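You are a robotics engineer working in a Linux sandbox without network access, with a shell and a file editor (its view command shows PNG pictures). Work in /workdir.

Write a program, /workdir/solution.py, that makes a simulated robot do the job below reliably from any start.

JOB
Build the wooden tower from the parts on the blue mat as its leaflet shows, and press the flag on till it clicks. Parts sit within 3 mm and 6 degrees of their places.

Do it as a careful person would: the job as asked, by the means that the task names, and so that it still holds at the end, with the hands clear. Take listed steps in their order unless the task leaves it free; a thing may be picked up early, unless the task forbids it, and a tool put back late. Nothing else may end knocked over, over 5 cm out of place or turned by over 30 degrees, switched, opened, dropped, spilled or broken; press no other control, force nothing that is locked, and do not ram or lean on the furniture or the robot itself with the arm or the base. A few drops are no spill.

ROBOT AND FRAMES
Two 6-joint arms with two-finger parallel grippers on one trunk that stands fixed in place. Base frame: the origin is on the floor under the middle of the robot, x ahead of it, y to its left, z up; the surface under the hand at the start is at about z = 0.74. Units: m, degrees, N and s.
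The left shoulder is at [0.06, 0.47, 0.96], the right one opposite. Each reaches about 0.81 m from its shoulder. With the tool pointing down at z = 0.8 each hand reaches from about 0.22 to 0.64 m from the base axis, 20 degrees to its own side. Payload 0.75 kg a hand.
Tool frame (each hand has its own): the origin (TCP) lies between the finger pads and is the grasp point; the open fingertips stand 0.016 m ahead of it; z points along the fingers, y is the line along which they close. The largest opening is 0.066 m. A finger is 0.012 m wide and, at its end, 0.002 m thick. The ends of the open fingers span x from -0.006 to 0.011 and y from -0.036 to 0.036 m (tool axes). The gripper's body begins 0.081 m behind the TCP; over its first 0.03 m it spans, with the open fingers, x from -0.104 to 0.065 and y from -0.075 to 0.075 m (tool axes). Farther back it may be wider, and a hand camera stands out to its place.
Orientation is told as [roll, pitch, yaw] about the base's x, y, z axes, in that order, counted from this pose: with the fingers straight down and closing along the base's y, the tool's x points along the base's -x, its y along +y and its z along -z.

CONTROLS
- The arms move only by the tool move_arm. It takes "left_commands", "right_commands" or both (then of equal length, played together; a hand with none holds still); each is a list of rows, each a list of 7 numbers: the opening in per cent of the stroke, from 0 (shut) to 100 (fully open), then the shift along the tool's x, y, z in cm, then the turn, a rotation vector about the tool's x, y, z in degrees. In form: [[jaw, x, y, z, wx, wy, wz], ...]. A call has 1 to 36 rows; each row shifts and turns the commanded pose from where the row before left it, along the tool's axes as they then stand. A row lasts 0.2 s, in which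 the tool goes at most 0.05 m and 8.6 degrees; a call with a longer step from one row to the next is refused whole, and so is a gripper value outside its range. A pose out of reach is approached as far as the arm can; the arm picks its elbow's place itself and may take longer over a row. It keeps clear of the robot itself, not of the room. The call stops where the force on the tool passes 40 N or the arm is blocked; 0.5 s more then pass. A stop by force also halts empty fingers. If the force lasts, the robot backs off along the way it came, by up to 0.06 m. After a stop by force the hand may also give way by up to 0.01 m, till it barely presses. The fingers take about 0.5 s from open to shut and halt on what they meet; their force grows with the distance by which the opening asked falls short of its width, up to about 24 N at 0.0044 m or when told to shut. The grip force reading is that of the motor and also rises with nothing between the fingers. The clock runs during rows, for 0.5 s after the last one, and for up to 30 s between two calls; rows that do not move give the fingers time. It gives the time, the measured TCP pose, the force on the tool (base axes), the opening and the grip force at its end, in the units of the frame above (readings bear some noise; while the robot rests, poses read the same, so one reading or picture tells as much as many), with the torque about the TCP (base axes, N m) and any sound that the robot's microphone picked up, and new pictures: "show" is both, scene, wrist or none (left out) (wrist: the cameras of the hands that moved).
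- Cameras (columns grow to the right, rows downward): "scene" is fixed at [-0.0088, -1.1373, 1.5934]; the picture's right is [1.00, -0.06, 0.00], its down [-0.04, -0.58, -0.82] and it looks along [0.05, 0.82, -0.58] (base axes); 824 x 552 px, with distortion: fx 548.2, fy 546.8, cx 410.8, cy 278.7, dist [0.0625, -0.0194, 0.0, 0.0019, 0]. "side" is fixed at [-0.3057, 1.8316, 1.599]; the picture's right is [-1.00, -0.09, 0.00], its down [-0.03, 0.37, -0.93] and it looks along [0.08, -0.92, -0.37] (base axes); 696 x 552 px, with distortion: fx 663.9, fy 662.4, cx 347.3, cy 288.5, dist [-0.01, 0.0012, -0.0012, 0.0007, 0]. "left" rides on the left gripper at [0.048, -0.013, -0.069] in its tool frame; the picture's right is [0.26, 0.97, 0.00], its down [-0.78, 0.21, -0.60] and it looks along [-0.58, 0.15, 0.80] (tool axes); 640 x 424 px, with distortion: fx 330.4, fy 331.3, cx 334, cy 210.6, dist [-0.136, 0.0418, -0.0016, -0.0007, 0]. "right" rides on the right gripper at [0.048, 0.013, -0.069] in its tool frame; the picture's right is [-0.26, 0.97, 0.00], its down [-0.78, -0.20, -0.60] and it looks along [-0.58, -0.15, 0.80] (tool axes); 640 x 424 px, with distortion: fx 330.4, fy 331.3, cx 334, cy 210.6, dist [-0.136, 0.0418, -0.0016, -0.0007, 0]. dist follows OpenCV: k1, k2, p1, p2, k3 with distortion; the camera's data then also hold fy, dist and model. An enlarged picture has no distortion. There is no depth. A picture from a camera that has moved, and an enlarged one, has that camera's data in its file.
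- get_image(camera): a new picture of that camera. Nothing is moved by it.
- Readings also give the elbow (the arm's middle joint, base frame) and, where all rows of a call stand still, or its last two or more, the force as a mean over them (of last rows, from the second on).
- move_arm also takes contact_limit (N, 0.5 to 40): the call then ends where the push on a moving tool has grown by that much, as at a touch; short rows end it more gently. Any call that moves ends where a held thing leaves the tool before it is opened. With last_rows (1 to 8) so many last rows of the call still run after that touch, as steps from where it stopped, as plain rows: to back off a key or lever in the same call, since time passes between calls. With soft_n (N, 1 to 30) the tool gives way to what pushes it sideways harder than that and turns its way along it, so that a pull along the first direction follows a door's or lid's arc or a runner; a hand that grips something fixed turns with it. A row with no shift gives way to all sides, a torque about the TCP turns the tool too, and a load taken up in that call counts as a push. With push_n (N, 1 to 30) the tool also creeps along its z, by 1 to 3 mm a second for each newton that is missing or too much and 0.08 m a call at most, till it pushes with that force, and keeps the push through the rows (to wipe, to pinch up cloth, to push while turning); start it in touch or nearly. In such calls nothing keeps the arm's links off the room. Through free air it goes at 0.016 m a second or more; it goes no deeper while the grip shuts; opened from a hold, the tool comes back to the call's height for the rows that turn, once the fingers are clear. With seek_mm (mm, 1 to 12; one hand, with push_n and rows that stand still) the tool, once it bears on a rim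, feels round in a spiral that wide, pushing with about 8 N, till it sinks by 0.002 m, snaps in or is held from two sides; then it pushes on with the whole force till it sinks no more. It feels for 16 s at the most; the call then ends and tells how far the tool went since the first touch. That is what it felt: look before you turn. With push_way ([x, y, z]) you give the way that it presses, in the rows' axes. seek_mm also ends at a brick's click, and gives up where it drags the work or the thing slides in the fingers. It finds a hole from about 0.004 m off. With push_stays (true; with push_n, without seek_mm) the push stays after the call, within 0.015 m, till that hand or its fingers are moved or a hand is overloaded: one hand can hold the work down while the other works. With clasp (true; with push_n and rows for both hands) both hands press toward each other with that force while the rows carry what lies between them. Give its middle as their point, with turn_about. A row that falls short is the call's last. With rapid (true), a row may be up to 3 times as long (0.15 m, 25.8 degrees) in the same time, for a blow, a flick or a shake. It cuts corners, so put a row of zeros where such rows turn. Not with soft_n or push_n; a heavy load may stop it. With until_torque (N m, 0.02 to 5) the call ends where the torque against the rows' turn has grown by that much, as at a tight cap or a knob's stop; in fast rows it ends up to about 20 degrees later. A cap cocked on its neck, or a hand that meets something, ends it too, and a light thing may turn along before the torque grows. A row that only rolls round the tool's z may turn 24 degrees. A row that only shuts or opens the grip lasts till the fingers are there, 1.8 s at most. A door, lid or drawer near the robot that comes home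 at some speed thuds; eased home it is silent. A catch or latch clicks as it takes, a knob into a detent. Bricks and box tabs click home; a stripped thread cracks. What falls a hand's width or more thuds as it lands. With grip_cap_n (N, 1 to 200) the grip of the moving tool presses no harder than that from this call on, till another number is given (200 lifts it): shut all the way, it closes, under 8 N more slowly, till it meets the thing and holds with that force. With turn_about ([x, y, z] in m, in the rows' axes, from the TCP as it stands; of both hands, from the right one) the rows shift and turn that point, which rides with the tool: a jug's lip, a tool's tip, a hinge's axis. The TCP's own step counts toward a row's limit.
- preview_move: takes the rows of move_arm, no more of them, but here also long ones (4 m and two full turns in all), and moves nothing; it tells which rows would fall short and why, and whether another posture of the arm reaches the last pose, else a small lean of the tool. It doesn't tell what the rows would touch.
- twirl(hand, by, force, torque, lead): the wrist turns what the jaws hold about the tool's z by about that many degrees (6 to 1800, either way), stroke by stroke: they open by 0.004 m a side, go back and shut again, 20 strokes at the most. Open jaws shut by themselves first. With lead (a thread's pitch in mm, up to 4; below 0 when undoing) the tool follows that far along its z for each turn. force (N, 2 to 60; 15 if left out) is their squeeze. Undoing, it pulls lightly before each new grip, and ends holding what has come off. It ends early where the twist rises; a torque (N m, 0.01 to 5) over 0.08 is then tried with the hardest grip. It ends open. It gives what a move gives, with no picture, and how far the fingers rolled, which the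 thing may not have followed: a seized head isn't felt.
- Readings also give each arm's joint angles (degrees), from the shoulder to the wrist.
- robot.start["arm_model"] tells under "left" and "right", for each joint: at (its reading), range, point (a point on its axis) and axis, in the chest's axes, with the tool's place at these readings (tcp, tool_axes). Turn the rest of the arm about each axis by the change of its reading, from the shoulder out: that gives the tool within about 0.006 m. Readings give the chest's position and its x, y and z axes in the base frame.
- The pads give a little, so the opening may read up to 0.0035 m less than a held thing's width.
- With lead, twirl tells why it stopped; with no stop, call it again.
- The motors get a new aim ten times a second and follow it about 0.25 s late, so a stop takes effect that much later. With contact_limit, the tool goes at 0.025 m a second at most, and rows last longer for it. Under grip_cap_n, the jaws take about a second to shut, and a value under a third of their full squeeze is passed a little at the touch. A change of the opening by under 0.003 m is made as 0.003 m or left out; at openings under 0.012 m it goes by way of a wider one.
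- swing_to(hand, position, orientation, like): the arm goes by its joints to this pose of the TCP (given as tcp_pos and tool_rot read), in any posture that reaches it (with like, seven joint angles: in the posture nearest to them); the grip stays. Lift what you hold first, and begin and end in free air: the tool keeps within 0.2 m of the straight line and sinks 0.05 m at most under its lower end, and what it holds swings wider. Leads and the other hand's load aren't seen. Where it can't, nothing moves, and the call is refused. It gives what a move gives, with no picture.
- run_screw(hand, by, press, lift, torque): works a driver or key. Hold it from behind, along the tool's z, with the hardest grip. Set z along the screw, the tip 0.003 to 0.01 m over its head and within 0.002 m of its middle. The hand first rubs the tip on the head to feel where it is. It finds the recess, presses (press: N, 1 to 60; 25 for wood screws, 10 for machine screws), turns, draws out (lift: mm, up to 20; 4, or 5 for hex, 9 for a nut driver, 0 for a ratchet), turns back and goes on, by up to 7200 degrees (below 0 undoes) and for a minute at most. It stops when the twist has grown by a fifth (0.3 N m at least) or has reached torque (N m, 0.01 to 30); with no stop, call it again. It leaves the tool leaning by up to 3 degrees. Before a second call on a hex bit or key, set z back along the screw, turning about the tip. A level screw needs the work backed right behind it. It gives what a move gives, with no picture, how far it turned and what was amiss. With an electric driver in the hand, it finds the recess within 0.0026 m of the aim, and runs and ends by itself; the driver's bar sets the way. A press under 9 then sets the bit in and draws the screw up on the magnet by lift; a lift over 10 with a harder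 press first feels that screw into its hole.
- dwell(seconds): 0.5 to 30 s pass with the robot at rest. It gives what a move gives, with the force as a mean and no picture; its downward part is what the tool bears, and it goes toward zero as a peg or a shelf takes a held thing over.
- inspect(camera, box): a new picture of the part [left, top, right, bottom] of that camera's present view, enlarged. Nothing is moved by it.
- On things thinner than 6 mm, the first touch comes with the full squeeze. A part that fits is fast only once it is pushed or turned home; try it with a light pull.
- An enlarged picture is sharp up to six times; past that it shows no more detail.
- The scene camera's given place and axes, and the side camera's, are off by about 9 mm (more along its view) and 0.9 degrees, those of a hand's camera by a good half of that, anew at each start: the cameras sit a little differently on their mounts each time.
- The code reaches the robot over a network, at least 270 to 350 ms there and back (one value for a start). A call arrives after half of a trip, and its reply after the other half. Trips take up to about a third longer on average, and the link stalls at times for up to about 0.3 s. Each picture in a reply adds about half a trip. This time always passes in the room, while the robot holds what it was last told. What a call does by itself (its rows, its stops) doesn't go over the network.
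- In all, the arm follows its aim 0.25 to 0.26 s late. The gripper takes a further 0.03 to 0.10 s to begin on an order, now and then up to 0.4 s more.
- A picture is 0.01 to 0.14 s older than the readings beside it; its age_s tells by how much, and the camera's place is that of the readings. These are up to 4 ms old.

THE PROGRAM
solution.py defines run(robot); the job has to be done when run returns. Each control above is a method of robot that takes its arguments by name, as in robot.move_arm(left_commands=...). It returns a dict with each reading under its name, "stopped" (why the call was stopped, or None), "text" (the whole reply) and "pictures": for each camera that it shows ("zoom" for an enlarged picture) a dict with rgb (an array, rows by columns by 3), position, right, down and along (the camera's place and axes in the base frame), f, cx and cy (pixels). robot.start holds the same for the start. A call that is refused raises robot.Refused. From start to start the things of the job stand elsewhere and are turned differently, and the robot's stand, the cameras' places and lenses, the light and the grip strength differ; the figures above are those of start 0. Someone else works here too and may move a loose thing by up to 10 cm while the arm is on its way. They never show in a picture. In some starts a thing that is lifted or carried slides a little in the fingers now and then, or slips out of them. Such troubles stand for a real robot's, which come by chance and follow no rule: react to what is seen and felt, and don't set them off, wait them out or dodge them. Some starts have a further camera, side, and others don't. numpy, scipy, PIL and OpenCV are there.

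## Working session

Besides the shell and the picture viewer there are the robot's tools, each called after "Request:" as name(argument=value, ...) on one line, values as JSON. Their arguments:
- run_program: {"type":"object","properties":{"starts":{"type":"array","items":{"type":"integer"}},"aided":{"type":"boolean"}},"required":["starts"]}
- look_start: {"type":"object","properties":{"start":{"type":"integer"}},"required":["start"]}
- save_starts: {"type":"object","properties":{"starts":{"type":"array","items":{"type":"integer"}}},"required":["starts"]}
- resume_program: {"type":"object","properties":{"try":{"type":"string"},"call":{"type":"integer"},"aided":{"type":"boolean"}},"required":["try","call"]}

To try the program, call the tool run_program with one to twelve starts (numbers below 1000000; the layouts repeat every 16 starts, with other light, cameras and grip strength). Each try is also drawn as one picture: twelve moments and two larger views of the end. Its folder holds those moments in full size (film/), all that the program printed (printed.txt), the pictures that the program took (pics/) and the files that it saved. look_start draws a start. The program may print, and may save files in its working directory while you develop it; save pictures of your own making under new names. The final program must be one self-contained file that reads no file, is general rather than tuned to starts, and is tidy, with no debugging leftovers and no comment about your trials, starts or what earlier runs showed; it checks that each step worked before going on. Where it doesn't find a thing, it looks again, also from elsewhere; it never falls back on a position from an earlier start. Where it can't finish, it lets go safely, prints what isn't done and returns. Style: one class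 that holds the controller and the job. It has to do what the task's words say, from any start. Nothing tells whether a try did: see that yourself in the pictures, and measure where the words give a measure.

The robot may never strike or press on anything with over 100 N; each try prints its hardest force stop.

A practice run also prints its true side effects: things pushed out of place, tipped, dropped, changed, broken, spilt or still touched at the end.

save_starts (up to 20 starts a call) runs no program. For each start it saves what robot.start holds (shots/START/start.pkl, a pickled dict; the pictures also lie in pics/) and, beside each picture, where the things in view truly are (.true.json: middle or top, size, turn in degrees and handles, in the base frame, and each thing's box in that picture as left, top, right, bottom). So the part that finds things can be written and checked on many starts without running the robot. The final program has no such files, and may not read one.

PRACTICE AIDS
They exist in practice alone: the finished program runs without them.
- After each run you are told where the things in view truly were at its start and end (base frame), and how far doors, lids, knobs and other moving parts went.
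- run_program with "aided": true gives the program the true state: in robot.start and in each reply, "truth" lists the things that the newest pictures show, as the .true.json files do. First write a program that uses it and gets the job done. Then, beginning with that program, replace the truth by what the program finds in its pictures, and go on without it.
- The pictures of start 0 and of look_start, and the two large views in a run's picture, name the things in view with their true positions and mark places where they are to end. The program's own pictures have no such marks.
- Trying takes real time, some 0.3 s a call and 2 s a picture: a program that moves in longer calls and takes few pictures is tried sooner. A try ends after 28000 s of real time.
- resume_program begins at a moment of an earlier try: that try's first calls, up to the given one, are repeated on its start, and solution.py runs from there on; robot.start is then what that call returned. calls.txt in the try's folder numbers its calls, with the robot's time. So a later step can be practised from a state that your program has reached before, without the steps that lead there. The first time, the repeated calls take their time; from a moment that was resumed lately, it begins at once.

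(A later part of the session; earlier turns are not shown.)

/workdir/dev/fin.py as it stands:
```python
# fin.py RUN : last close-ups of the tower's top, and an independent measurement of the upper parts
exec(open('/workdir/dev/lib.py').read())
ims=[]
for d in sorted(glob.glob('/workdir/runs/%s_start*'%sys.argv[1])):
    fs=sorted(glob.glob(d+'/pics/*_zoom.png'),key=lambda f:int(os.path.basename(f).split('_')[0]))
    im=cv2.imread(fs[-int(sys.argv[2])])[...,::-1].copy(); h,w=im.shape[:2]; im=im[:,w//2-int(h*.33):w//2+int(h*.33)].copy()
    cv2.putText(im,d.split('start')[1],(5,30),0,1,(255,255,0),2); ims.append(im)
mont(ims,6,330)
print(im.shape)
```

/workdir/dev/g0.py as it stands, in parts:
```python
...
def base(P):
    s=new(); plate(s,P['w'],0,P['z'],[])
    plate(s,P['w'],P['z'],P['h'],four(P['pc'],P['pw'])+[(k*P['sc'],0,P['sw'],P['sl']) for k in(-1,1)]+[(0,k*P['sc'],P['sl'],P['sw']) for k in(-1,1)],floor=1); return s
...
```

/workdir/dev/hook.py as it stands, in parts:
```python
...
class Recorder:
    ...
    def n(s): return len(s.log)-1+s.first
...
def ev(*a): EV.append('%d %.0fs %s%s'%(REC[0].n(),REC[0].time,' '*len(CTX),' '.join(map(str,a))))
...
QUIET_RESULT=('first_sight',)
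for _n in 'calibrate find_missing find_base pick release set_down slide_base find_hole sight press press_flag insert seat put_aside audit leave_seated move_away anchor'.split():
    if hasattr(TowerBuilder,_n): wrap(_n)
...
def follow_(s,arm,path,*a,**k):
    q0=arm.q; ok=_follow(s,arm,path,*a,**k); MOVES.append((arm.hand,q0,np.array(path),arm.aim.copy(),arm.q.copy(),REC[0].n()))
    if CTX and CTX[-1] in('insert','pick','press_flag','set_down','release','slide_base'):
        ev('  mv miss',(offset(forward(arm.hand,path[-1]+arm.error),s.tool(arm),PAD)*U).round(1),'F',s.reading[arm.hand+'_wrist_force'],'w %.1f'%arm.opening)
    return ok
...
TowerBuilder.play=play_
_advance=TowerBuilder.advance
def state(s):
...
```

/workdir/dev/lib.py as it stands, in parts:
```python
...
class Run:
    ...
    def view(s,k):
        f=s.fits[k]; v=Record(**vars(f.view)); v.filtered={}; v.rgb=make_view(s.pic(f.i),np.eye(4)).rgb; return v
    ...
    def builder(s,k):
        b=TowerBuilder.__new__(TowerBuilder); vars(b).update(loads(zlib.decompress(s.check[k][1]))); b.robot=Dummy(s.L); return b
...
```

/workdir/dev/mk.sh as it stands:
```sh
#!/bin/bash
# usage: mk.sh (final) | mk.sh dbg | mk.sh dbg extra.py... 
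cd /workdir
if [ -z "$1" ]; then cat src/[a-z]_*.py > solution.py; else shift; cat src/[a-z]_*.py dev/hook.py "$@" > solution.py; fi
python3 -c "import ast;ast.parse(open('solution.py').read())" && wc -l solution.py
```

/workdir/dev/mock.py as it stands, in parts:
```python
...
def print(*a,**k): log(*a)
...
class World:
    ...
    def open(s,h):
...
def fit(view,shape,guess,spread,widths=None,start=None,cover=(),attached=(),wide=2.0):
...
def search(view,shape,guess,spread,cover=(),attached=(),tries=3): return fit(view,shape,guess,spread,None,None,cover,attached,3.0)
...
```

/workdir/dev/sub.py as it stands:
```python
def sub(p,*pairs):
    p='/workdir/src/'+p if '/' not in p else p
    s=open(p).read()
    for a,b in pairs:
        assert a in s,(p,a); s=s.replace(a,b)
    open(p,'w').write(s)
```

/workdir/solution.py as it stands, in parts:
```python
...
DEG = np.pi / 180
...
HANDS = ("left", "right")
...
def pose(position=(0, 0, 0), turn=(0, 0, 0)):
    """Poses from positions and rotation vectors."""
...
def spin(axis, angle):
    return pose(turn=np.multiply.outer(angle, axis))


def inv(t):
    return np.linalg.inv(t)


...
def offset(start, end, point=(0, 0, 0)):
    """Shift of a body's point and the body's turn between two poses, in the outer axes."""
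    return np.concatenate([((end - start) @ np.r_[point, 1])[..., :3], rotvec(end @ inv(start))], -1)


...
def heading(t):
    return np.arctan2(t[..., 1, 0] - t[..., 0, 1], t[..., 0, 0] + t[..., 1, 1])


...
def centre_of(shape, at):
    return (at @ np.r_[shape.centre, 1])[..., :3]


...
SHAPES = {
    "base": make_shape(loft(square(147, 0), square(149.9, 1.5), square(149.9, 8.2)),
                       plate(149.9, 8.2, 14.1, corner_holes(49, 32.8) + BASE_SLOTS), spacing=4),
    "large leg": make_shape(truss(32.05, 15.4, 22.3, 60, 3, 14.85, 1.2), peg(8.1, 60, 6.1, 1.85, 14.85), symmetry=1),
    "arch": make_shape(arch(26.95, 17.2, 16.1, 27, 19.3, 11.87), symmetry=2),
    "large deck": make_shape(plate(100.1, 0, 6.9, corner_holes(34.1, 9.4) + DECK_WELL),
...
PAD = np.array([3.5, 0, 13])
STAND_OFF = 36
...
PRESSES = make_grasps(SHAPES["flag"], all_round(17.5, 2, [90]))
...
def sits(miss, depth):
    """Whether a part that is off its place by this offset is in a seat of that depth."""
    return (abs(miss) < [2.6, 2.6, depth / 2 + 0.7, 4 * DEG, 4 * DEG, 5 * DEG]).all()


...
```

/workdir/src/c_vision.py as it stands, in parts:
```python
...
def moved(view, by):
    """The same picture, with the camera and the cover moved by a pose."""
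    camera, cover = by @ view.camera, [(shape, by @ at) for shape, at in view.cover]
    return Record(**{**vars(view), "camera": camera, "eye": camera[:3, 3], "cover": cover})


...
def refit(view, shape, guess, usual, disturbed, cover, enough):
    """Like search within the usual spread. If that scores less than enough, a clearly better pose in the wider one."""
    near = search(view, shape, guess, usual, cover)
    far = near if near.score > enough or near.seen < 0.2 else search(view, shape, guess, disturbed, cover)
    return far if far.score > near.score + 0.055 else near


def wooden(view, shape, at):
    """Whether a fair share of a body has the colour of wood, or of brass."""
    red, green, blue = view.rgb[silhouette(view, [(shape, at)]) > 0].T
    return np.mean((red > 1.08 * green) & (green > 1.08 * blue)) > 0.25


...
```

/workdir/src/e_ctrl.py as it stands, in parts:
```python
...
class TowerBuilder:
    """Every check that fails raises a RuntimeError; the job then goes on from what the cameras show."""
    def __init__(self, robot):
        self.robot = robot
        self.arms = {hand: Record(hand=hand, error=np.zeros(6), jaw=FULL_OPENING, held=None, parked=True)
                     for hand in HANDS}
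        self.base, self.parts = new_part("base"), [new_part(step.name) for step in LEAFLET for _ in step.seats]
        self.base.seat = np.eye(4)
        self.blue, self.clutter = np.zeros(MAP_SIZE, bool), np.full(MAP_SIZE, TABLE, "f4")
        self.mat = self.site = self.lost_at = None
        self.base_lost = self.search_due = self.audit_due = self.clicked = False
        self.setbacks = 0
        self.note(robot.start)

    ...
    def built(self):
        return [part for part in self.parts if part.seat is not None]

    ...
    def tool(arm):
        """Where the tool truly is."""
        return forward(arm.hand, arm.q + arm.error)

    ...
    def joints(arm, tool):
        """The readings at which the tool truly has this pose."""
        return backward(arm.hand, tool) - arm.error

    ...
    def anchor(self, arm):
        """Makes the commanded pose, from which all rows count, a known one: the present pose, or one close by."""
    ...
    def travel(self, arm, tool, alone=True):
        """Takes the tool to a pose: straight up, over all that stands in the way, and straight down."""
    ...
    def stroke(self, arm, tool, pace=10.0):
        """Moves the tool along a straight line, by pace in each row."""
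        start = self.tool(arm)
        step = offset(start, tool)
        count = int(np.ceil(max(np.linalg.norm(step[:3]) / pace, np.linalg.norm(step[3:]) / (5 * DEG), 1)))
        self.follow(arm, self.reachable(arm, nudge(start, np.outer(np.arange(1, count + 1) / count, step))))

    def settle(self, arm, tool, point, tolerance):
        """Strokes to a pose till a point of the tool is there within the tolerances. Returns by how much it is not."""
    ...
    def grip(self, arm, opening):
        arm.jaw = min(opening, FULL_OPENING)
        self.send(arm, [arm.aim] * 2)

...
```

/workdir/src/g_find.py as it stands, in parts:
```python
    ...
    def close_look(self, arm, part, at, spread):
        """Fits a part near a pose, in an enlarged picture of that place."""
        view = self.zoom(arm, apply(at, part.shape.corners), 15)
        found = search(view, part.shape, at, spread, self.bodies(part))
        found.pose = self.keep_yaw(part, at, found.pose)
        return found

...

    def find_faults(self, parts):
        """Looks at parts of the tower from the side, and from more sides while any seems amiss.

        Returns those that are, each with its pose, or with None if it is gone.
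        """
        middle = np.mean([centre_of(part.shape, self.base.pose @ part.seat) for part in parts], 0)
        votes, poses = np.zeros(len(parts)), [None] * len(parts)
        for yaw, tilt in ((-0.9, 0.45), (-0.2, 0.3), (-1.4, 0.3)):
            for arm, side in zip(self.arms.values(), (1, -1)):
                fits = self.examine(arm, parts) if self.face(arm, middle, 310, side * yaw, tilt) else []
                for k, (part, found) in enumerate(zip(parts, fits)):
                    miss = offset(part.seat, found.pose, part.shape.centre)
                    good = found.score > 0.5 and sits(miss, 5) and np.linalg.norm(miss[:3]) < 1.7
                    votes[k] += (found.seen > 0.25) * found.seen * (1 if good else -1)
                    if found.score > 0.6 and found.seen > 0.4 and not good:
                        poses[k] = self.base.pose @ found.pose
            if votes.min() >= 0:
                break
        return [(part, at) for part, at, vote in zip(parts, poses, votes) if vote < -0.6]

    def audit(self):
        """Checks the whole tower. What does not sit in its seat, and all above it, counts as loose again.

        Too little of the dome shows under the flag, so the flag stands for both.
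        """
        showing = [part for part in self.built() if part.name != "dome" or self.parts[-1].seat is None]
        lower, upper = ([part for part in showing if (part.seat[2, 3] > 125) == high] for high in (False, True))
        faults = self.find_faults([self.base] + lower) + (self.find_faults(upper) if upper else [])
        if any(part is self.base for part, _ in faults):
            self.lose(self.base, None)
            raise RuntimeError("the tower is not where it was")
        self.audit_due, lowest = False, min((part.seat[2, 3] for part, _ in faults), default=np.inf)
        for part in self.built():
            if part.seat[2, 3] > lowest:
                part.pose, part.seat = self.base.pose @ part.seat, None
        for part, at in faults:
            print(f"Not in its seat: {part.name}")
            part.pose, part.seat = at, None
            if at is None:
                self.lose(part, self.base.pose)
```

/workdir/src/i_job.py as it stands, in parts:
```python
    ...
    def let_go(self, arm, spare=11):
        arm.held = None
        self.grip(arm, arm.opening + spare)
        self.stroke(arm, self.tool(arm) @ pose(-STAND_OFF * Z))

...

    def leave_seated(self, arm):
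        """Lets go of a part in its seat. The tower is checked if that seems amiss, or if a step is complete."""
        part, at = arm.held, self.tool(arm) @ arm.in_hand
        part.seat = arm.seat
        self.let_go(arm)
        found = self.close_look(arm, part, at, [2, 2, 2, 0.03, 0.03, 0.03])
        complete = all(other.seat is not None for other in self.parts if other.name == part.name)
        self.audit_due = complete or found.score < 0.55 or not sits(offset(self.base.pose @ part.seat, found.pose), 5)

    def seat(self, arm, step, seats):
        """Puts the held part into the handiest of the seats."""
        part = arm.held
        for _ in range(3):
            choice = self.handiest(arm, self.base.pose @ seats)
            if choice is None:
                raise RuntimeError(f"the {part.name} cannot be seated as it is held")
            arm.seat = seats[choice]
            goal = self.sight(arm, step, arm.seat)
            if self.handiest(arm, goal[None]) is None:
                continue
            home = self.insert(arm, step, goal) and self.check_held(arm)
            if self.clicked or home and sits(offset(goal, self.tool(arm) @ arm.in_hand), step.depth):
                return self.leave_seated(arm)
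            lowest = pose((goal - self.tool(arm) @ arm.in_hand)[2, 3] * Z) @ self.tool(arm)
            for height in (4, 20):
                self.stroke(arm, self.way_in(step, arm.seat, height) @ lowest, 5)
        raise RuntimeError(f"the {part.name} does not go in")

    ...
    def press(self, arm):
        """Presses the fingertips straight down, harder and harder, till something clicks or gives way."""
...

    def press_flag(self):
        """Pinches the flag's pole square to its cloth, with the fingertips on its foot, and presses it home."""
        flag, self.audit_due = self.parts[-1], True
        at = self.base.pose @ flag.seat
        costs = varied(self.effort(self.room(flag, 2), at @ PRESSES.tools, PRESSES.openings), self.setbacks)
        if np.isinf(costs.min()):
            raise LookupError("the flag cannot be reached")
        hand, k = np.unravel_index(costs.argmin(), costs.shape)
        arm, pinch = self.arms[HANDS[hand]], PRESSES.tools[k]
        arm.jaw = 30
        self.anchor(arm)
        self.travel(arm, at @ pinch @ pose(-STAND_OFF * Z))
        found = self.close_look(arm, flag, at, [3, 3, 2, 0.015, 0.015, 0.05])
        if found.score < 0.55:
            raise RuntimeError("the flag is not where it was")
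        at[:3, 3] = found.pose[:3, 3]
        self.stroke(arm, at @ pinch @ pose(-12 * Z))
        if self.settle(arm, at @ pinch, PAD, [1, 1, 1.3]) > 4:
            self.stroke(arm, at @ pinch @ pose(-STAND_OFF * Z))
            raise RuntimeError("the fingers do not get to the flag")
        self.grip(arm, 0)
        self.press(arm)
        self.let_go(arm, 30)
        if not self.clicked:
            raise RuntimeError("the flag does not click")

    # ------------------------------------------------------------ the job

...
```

```bash
cd /workdir; python3 - <<'EOF'
exec(open('/workdir/dev/sub.py').read())
sub('c_vision.py',
('''def wooden(view, shape, at):''','''def leans(looks):
    """How far each level of the tower stands off the base's axis, within the play of its joints.

    A look pairs parts with their fits in one picture, whose own pose is a little off as well.
    """
    names, doubt = list(SHAPES), np.diag([0.2, 0.2, 0.2, 0.002, 0.002, 0.01]) ** 2
    spread = np.r_[0.001, 0.001, [3] * (2 * len(names) - 2), [5, 5, 5, 0.006, 0.006, 0.03] * len(looks)]
    unknowns, normal, pull = np.eye(len(spread)), np.diag(spread ** -2), np.zeros(len(spread))
    for k, look in enumerate(looks):
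        for part, found in look:
            slope = unknowns[2 * len(names) + 6 * k:][:6].copy()
            slope[:3] += np.cross(slope[3:].T, centre_of(part.shape, part.seat)).T
            slope[:2] += unknowns[2 * names.index(part.name):][:2]
            weighted = slope.T @ found.information @ inv(np.eye(6) + doubt @ found.information)
            normal += weighted @ slope
            pull += weighted @ offset(part.seat, found.pose, part.shape.centre)
    return dict(zip(names, np.linalg.solve(normal, pull).reshape(-1, 2)))


def wooden(view, shape, at):'''))
sub('g_find.py',
('''    def find_faults(self, parts):
        """Looks at parts of the tower from the side, and from more sides while any seems amiss.

        Returns those that are, each with its pose, or with None if it is gone.
        """''','''    def find_faults(self, parts, looks):
        """Looks at parts of the tower from the side, and from more sides while any seems amiss.

        Returns those that are, each with its pose, or with None if it is gone. The sound fits are added to the looks.
        """'''),
('''                for k, (part, found) in enumerate(zip(parts, fits)):
''','''                looks.append([])
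                for k, (part, found) in enumerate(zip(parts, fits)):
'''),
('''                    if found.score > 0.6 and found.seen > 0.4 and not good:
''','''                    if good and found.seen > 0.3:
                        looks[-1].append((part, found))
                    elif found.score > 0.6 and found.seen > 0.4:
'''),
('''        Too little of the dome shows under the flag, so the flag stands for both.
''','''        The small deck ties the upper pictures to the lower ones.
        Too little of the dome shows under the flag, so the flag stands for both.
'''),
('''        lower, upper = ([part for part in showing if (part.seat[2, 3] > 125) == high] for high in (False, True))
        faults = self.find_faults([self.base] + lower) + (self.find_faults(upper) if upper else [])
''','''        lower = [part for part in [self.base] + showing if part.seat[2, 3] < 125]
        upper, looks = [part for part in showing if part.seat[2, 3] > 115], []
        faults = self.find_faults(lower, looks) + (self.find_faults(upper, looks) if len(upper) > 1 else [])
'''),
('''        self.audit_due, lowest = False, min((part.seat[2, 3] for part, _ in faults), default=np.inf)
''','''        self.audit_due, self.lean = False, leans(looks)
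        lowest = min((part.seat[2, 3] for part, _ in faults), default=np.inf)
'''))
sub('e_ctrl.py',('''        self.setbacks = 0
''','''        self.lean, self.setbacks = leans([]), 0
'''))
s=open('/workdir/src/i_job.py').read()
i=s.index('        arm, pinch = self.arms[HANDS[hand]], PRESSES.tools[k]'); j=s.index('    # ------------------------------------------------------------ the job')
s=s[:i]+'''        arm, pinch = self.arms[HANDS[hand]], PRESSES.tools[k]
        arm.jaw = 30
        self.anchor(arm)
        self.travel(arm, at @ pinch @ pose(-STAND_OFF * Z))
        for _ in range(2):
            found = self.close_look(arm, flag, at, [3, 3, 2, 0.015, 0.015, 0.05])
            if found.score < 0.55:
                raise RuntimeError("the flag is not where it was")
            at[:3, 3], askew = found.pose[:3, 3], heading(inv(at) @ found.pose)
            if self.clicked and abs(askew) < 3.5 * DEG:
                return
            self.pinch_and_press(arm, at, pinch, askew if abs(askew) > 2 * DEG else 0)
            if not self.clicked:
                raise RuntimeError("the flag does not click")

'''+s[j:]
s=s.replace('''    def press_flag(self):
        """Pinches the flag's pole square to its cloth, with the fingertips on its foot, and presses it home."""
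''','''    def pinch_and_press(self, arm, at, pinch, askew):
        """Pinches the flag's pole square to its cloth, with the fingertips on its foot, turns it true and presses."""
        first = at @ spin(Z, askew) @ pinch
        try:
            self.stroke(arm, first @ pose(-12 * Z))
            if self.settle(arm, first, PAD, [1, 1, 1.3]) > 4:
                raise RuntimeError("the fingers do not get to the flag")
            self.grip(arm, 0)
            if askew:
                self.settle(arm, at @ pinch, PAD, [1, 1, 1.3])
            self.press(arm)
        finally:
            self.let_go(arm, 30 - arm.opening)

    def press_flag(self):
        """Presses the flag home, and looks whether it still points the right way."""
''')
open('/workdir/src/i_job.py','w').write(s)
sub('i_job.py',
('''    def leave_seated(self, arm):''','''    def true_up(self, arm, step, goal):
        """Draws a part that has gone in toward the base's axis, so that the play of the joints does not add up."""
        at = goal.copy()
        at[:2, 3] -= self.base.pose[:2, :2] @ self.lean[step.below].clip(-1.5, 1.5)
        at[2, 3] = (self.tool(arm) @ arm.in_hand)[2, 3]
        self.settle(arm, at @ inv(arm.in_hand), arm.in_hand[:3, 3], [0.5, 0.5, 1.5])

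    def leave_seated(self, arm):'''),
('''                return self.leave_seated(arm)
            lowest''','''                if len(step.seats) == 1 and part.name != "flag":
                    self.true_up(arm, step, goal)
                return self.leave_seated(arm)
            lowest'''))
sub('/workdir/dev/hook.py',("leave_seated move_away anchor'","leave_seated move_away anchor true_up pinch_and_press'"),
("in('insert','pick','press_flag',","in('insert','pick','press_flag','true_up','pinch_and_press',"),
("_advance=TowerBuilder.advance","""_leans=leans
def leans(looks):
    r=_leans(looks)
    if looks: ev('LEAN',*['%s %s'%(n[:2]+n.split()[-1][0],v.round(1)) for n,v in r.items() if n!='base' and v.any()])
    return r
_advance=TowerBuilder.advance"""))
EOF
dev/mk.sh; awk 'length>120' solution.py; cat > dev/t_lean3.py <<'EOF'
exec(open('/workdir/dev/lib.py').read())
for d in sys.argv[1:]:
    R=Run(d); b=R.builder(len(R.check)-1); cps=[c[0] for c in R.check]; lo,hi=cps[-2:]
    showing=[p for p in b.built() if p.name!='dome']; groups=[[p for p in [b.base]+showing if p.seat[2,3]<125],[p for p in showing if p.seat[2,3]>115]]
    kk=[k for k,f in enumerate(R.fits) if f.ctx=='examine' and f.kind=='search' and lo<f.i<=hi]; looks=[]; sd=[]
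    for k in kk:
        v=moved(R.view(k),inv(R.fits[k].r.pose)); g=groups[R.fits[k+1].shape is not SHAPES['base']]; looks.append([])
        for p in g:
            f=refit(v,p.shape,p.seat,[0.6, 0.6, 0.6, 0.015, 0.015, 0.02], [3, 3, 3, 0.1, 0.1, 0.1],[(q.shape,q.seat) for q in [b.base]+b.built() if q is not p],.7)
            miss=offset(p.seat,f.pose,p.shape.centre); good=f.score > 0.5 and sits(miss, 5) and np.linalg.norm(miss[:3]) < 1.7
            if good and f.seen>.3: looks[-1].append((p,f))
            if p.name=='small deck' and g is groups[1]: sd.append('%.2f/%.2f/%.1f'%(f.score,f.seen,np.linalg.norm(miss[:3])))
    W={n:b.base.pose[:2,:2]@v for n,v in leans(looks).items()}
    print(d[-2:],*['%s %s'%(n[:2]+n.split()[-1][0],W[n].round(1)) for n in ('large deck','small leg','small deck','wide shaft','cabin','flag')],*sd,flush=True)
EOF
ls -d runs/026_start* | PAR=1 OMP_NUM_THREADS=1 timeout 560 xargs -P 2 -n 6 python3 dev/t_lean3.py | sort
```

```text
1849 solution.py
64 lad [ 0.6 -0.2] sml [0.3 0. ] smd [0.9 0.3] wis [0.8 0.5] cac [1.2 1. ] flf [0.6 0.8] 0.70/0.61/0.1 0.76/0.66/0.2
65 lad [ 0.7 -0.5] sml [ 0.7 -0.2] smd [ 1.3 -0.1] wis [ 1.4 -0.3] cac [ 1.8 -0.8] flf [ 1.8 -0.7] 0.76/0.66/0.3 0.71/0.64/0.3
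66 lad [ 0.7 -0.4] sml [ 0.5 -0.2] smd [ 0.6 -0.3] wis [ 0.8 -0.1] cac [ 0.9 -0.5] flf [ 1.1 -0.7] 0.73/0.64/0.3 0.77/0.61/0.1
67 lad [ 0.7 -0.2] sml [ 0.7 -0.1] smd [1.3 0.2] wis [1.3 0.2] cac [ 1.6 -0.3] flf [ 1.5 -0.4] 0.75/0.65/0.3 0.73/0.66/0.4
68 lad [ 0.6 -0. ] sml [ 0.6 -0.2] smd [ 0.9 -0. ] wis [ 1.  -0.2] cac [ 1.5 -0.6] flf [ 1.2 -0.8] 0.76/0.63/0.3 0.72/0.65/0.4
69 lad [ 0.4 -0.3] sml [0.5 0. ] smd [ 0.6 -0.1] wis [ 0.6 -0.4] cac [ 1.1 -0.8] flf [ 1.4 -0.9] 0.71/0.58/0.2 0.75/0.61/0.2
70 lad [0.9 0.1] sml [0.9 0.2] smd [0.9 0.4] wis [1.1 0.6] cac [1.4 1. ] flf [1.7 1.1] 0.74/0.59/0.0 0.79/0.67/0.1
71 lad [ 0.4 -0.6] sml [ 0.2 -0.4] smd [ 0.8 -0.1] wis [ 1.1 -0.2] cac [ 1.6 -0.5] flf [ 1.8 -0.3] 0.69/0.64/0.1 0.79/0.64/0.2
72 lad [ 0.6 -0.1] sml [0.4 0.2] smd [1.2 0.5] wis [1.1 0.7] cac [1.1 1. ] flf [0.5 0.6] 0.74/0.65/0.2 0.77/0.63/0.4
73 lad [0.8 0.1] sml [0.5 0. ] smd [1.1 0.1] wis [ 1.  -0.2] cac [1.2 0.1] flf [0.9 0.2] 0.70/0.62/0.1 0.72/0.68/0.2
74 lad [ 0.1 -0.1] sml [-0.1 -0. ] smd [-0.  -0.5] wis [-0.2 -0.4] cac [-0.3  0.3] flf [-0.6  0.2] 0.73/0.66/0.2 0.69/0.64/0.1
75 lad [ 0.8 -0.1] sml [0.7 0.1] smd [1.5 0.1] wis [1.5 0.5] cac [1.6 0.3] flf [1.3 0. ] 0.67/0.62/0.2 0.68/0.66/0.2
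```

```bash
cd /workdir; timeout 500 python3 dev/mock.py 0 2 2>&1 | tail -12 | cut -c1-200; grep -n "information\|def search\|def fit\|def refit" dev/mock.py | cut -c1-200
```

```text
seed 0 FAIL 3 picks 6 hits 0 setbacks 1 cpu 16 | !! CRASH ost recent call last):
  File "/workdir/dev/mock.py", line 181, in build
    try: _build(s)
          ; Stopped: 'types.SimpleNamespace' object has no attribute 'information'
seed 1 FAIL 4 picks 8 hits 0 setbacks 0 cpu 18 | !! CRASH ost recent call last):
  File "/workdir/dev/mock.py", line 181, in build
    try: _build(s)
          ; Stopped: 'types.SimpleNamespace' object has no attribute 'information'
148:def fit(view,shape,guess,spread,widths=None,start=None,cover=(),attached=(),wide=2.0):
164:def search(view,shape,guess,spread,cover=(),attached=(),tries=3): return fit(view,shape,guess,spread,None,None,cover,attached,3.0)
```

```bash
cd /workdir; sed -n 148,165p dev/mock.py | cut -c1-230; python3 - <<'EOF'
p='/workdir/dev/mock.py'; s=open(p).read()
s=s.replace("def search(view,shape,guess,spread,cover","_mfit=fit\ndef fit(*a,**k):\n    r=_mfit(*a,**k); r.information=np.diag([30,30,30,1e4,1e4,1e4]); return r\ndef search(view,shape,guess,spread,cover",1)
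open(p,'w').write(s)
EOF
timeout 500 python3 dev/mock.py 0 3 2>&1 | tail -12 | cut -c1-200
```

```text
def fit(view,shape,guess,spread,widths=None,start=None,cover=(),attached=(),wide=2.0):
    frame=view.camera@inv(view.camera0); best=None; lim=wide*np.array(spread)+[1.5,1.5,1.5,.03,.03,.03]
    for t in W.things:
        if t.shape is shape and np.linalg.norm(centre_of(shape,frame@t.pose)-centre_of(shape,guess))<60:
            at=frame@t.pose; opts=at@shape.alike
            if t.name=='dome' and (widths is None or len(widths)!=6): opts=[TowerBuilder.keep_yaw(t,guess,at)]
            for o in opts:
                if (abs(offset(guess,o,shape.centre))<lim).all(): best=(t,o)
    at=best[1] if best else guess; bodies=[(shape,at)]+[(x,at@y) for x,y in attached]
    e=edge_points(view,bodies,view.cover+list(cover))
    if len(e.points)<8: return Record(pose=guess,score=0.,seen=0)
    seen=len(e.points)/(~hidden(edge_points(view,bodies).points,view.eye,bodies)).sum()
    if not best: return Record(pose=guess,score=.25,seen=seen)
    others=[(t.shape,frame@t.pose) for t in W.things if t is not best[0] and not (attached and t.seat is not None)]
    sc=.8-.55*hidden(e.points[::3]+1.2*unit(view.eye-e.points[::3]),view.eye,others).mean()
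    return Record(pose=nudge(at,np.r_[W.rng.normal(0,.2,3),0,0,0]),score=sc,seen=seen)
def search(view,shape,guess,spread,cover=(),attached=(),tries=3): return fit(view,shape,guess,spread,None,None,cover,attached,3.0)
def candidates(view,shape,rests,middle,reach,level,count):
seed 0 OK picks 23 hits 0 setbacks 1 cpu 48 | 
seed 1 OK picks 25 hits 0 setbacks 1 cpu 52 | 
seed 2 OK picks 27 hits 0 setbacks 0 cpu 76 | 
```

```bash
cd /workdir; rm -rf keep/src_v6; cp -r src keep/src_v6; dev/mk.sh dbg
```

```text
1951 solution.py
```

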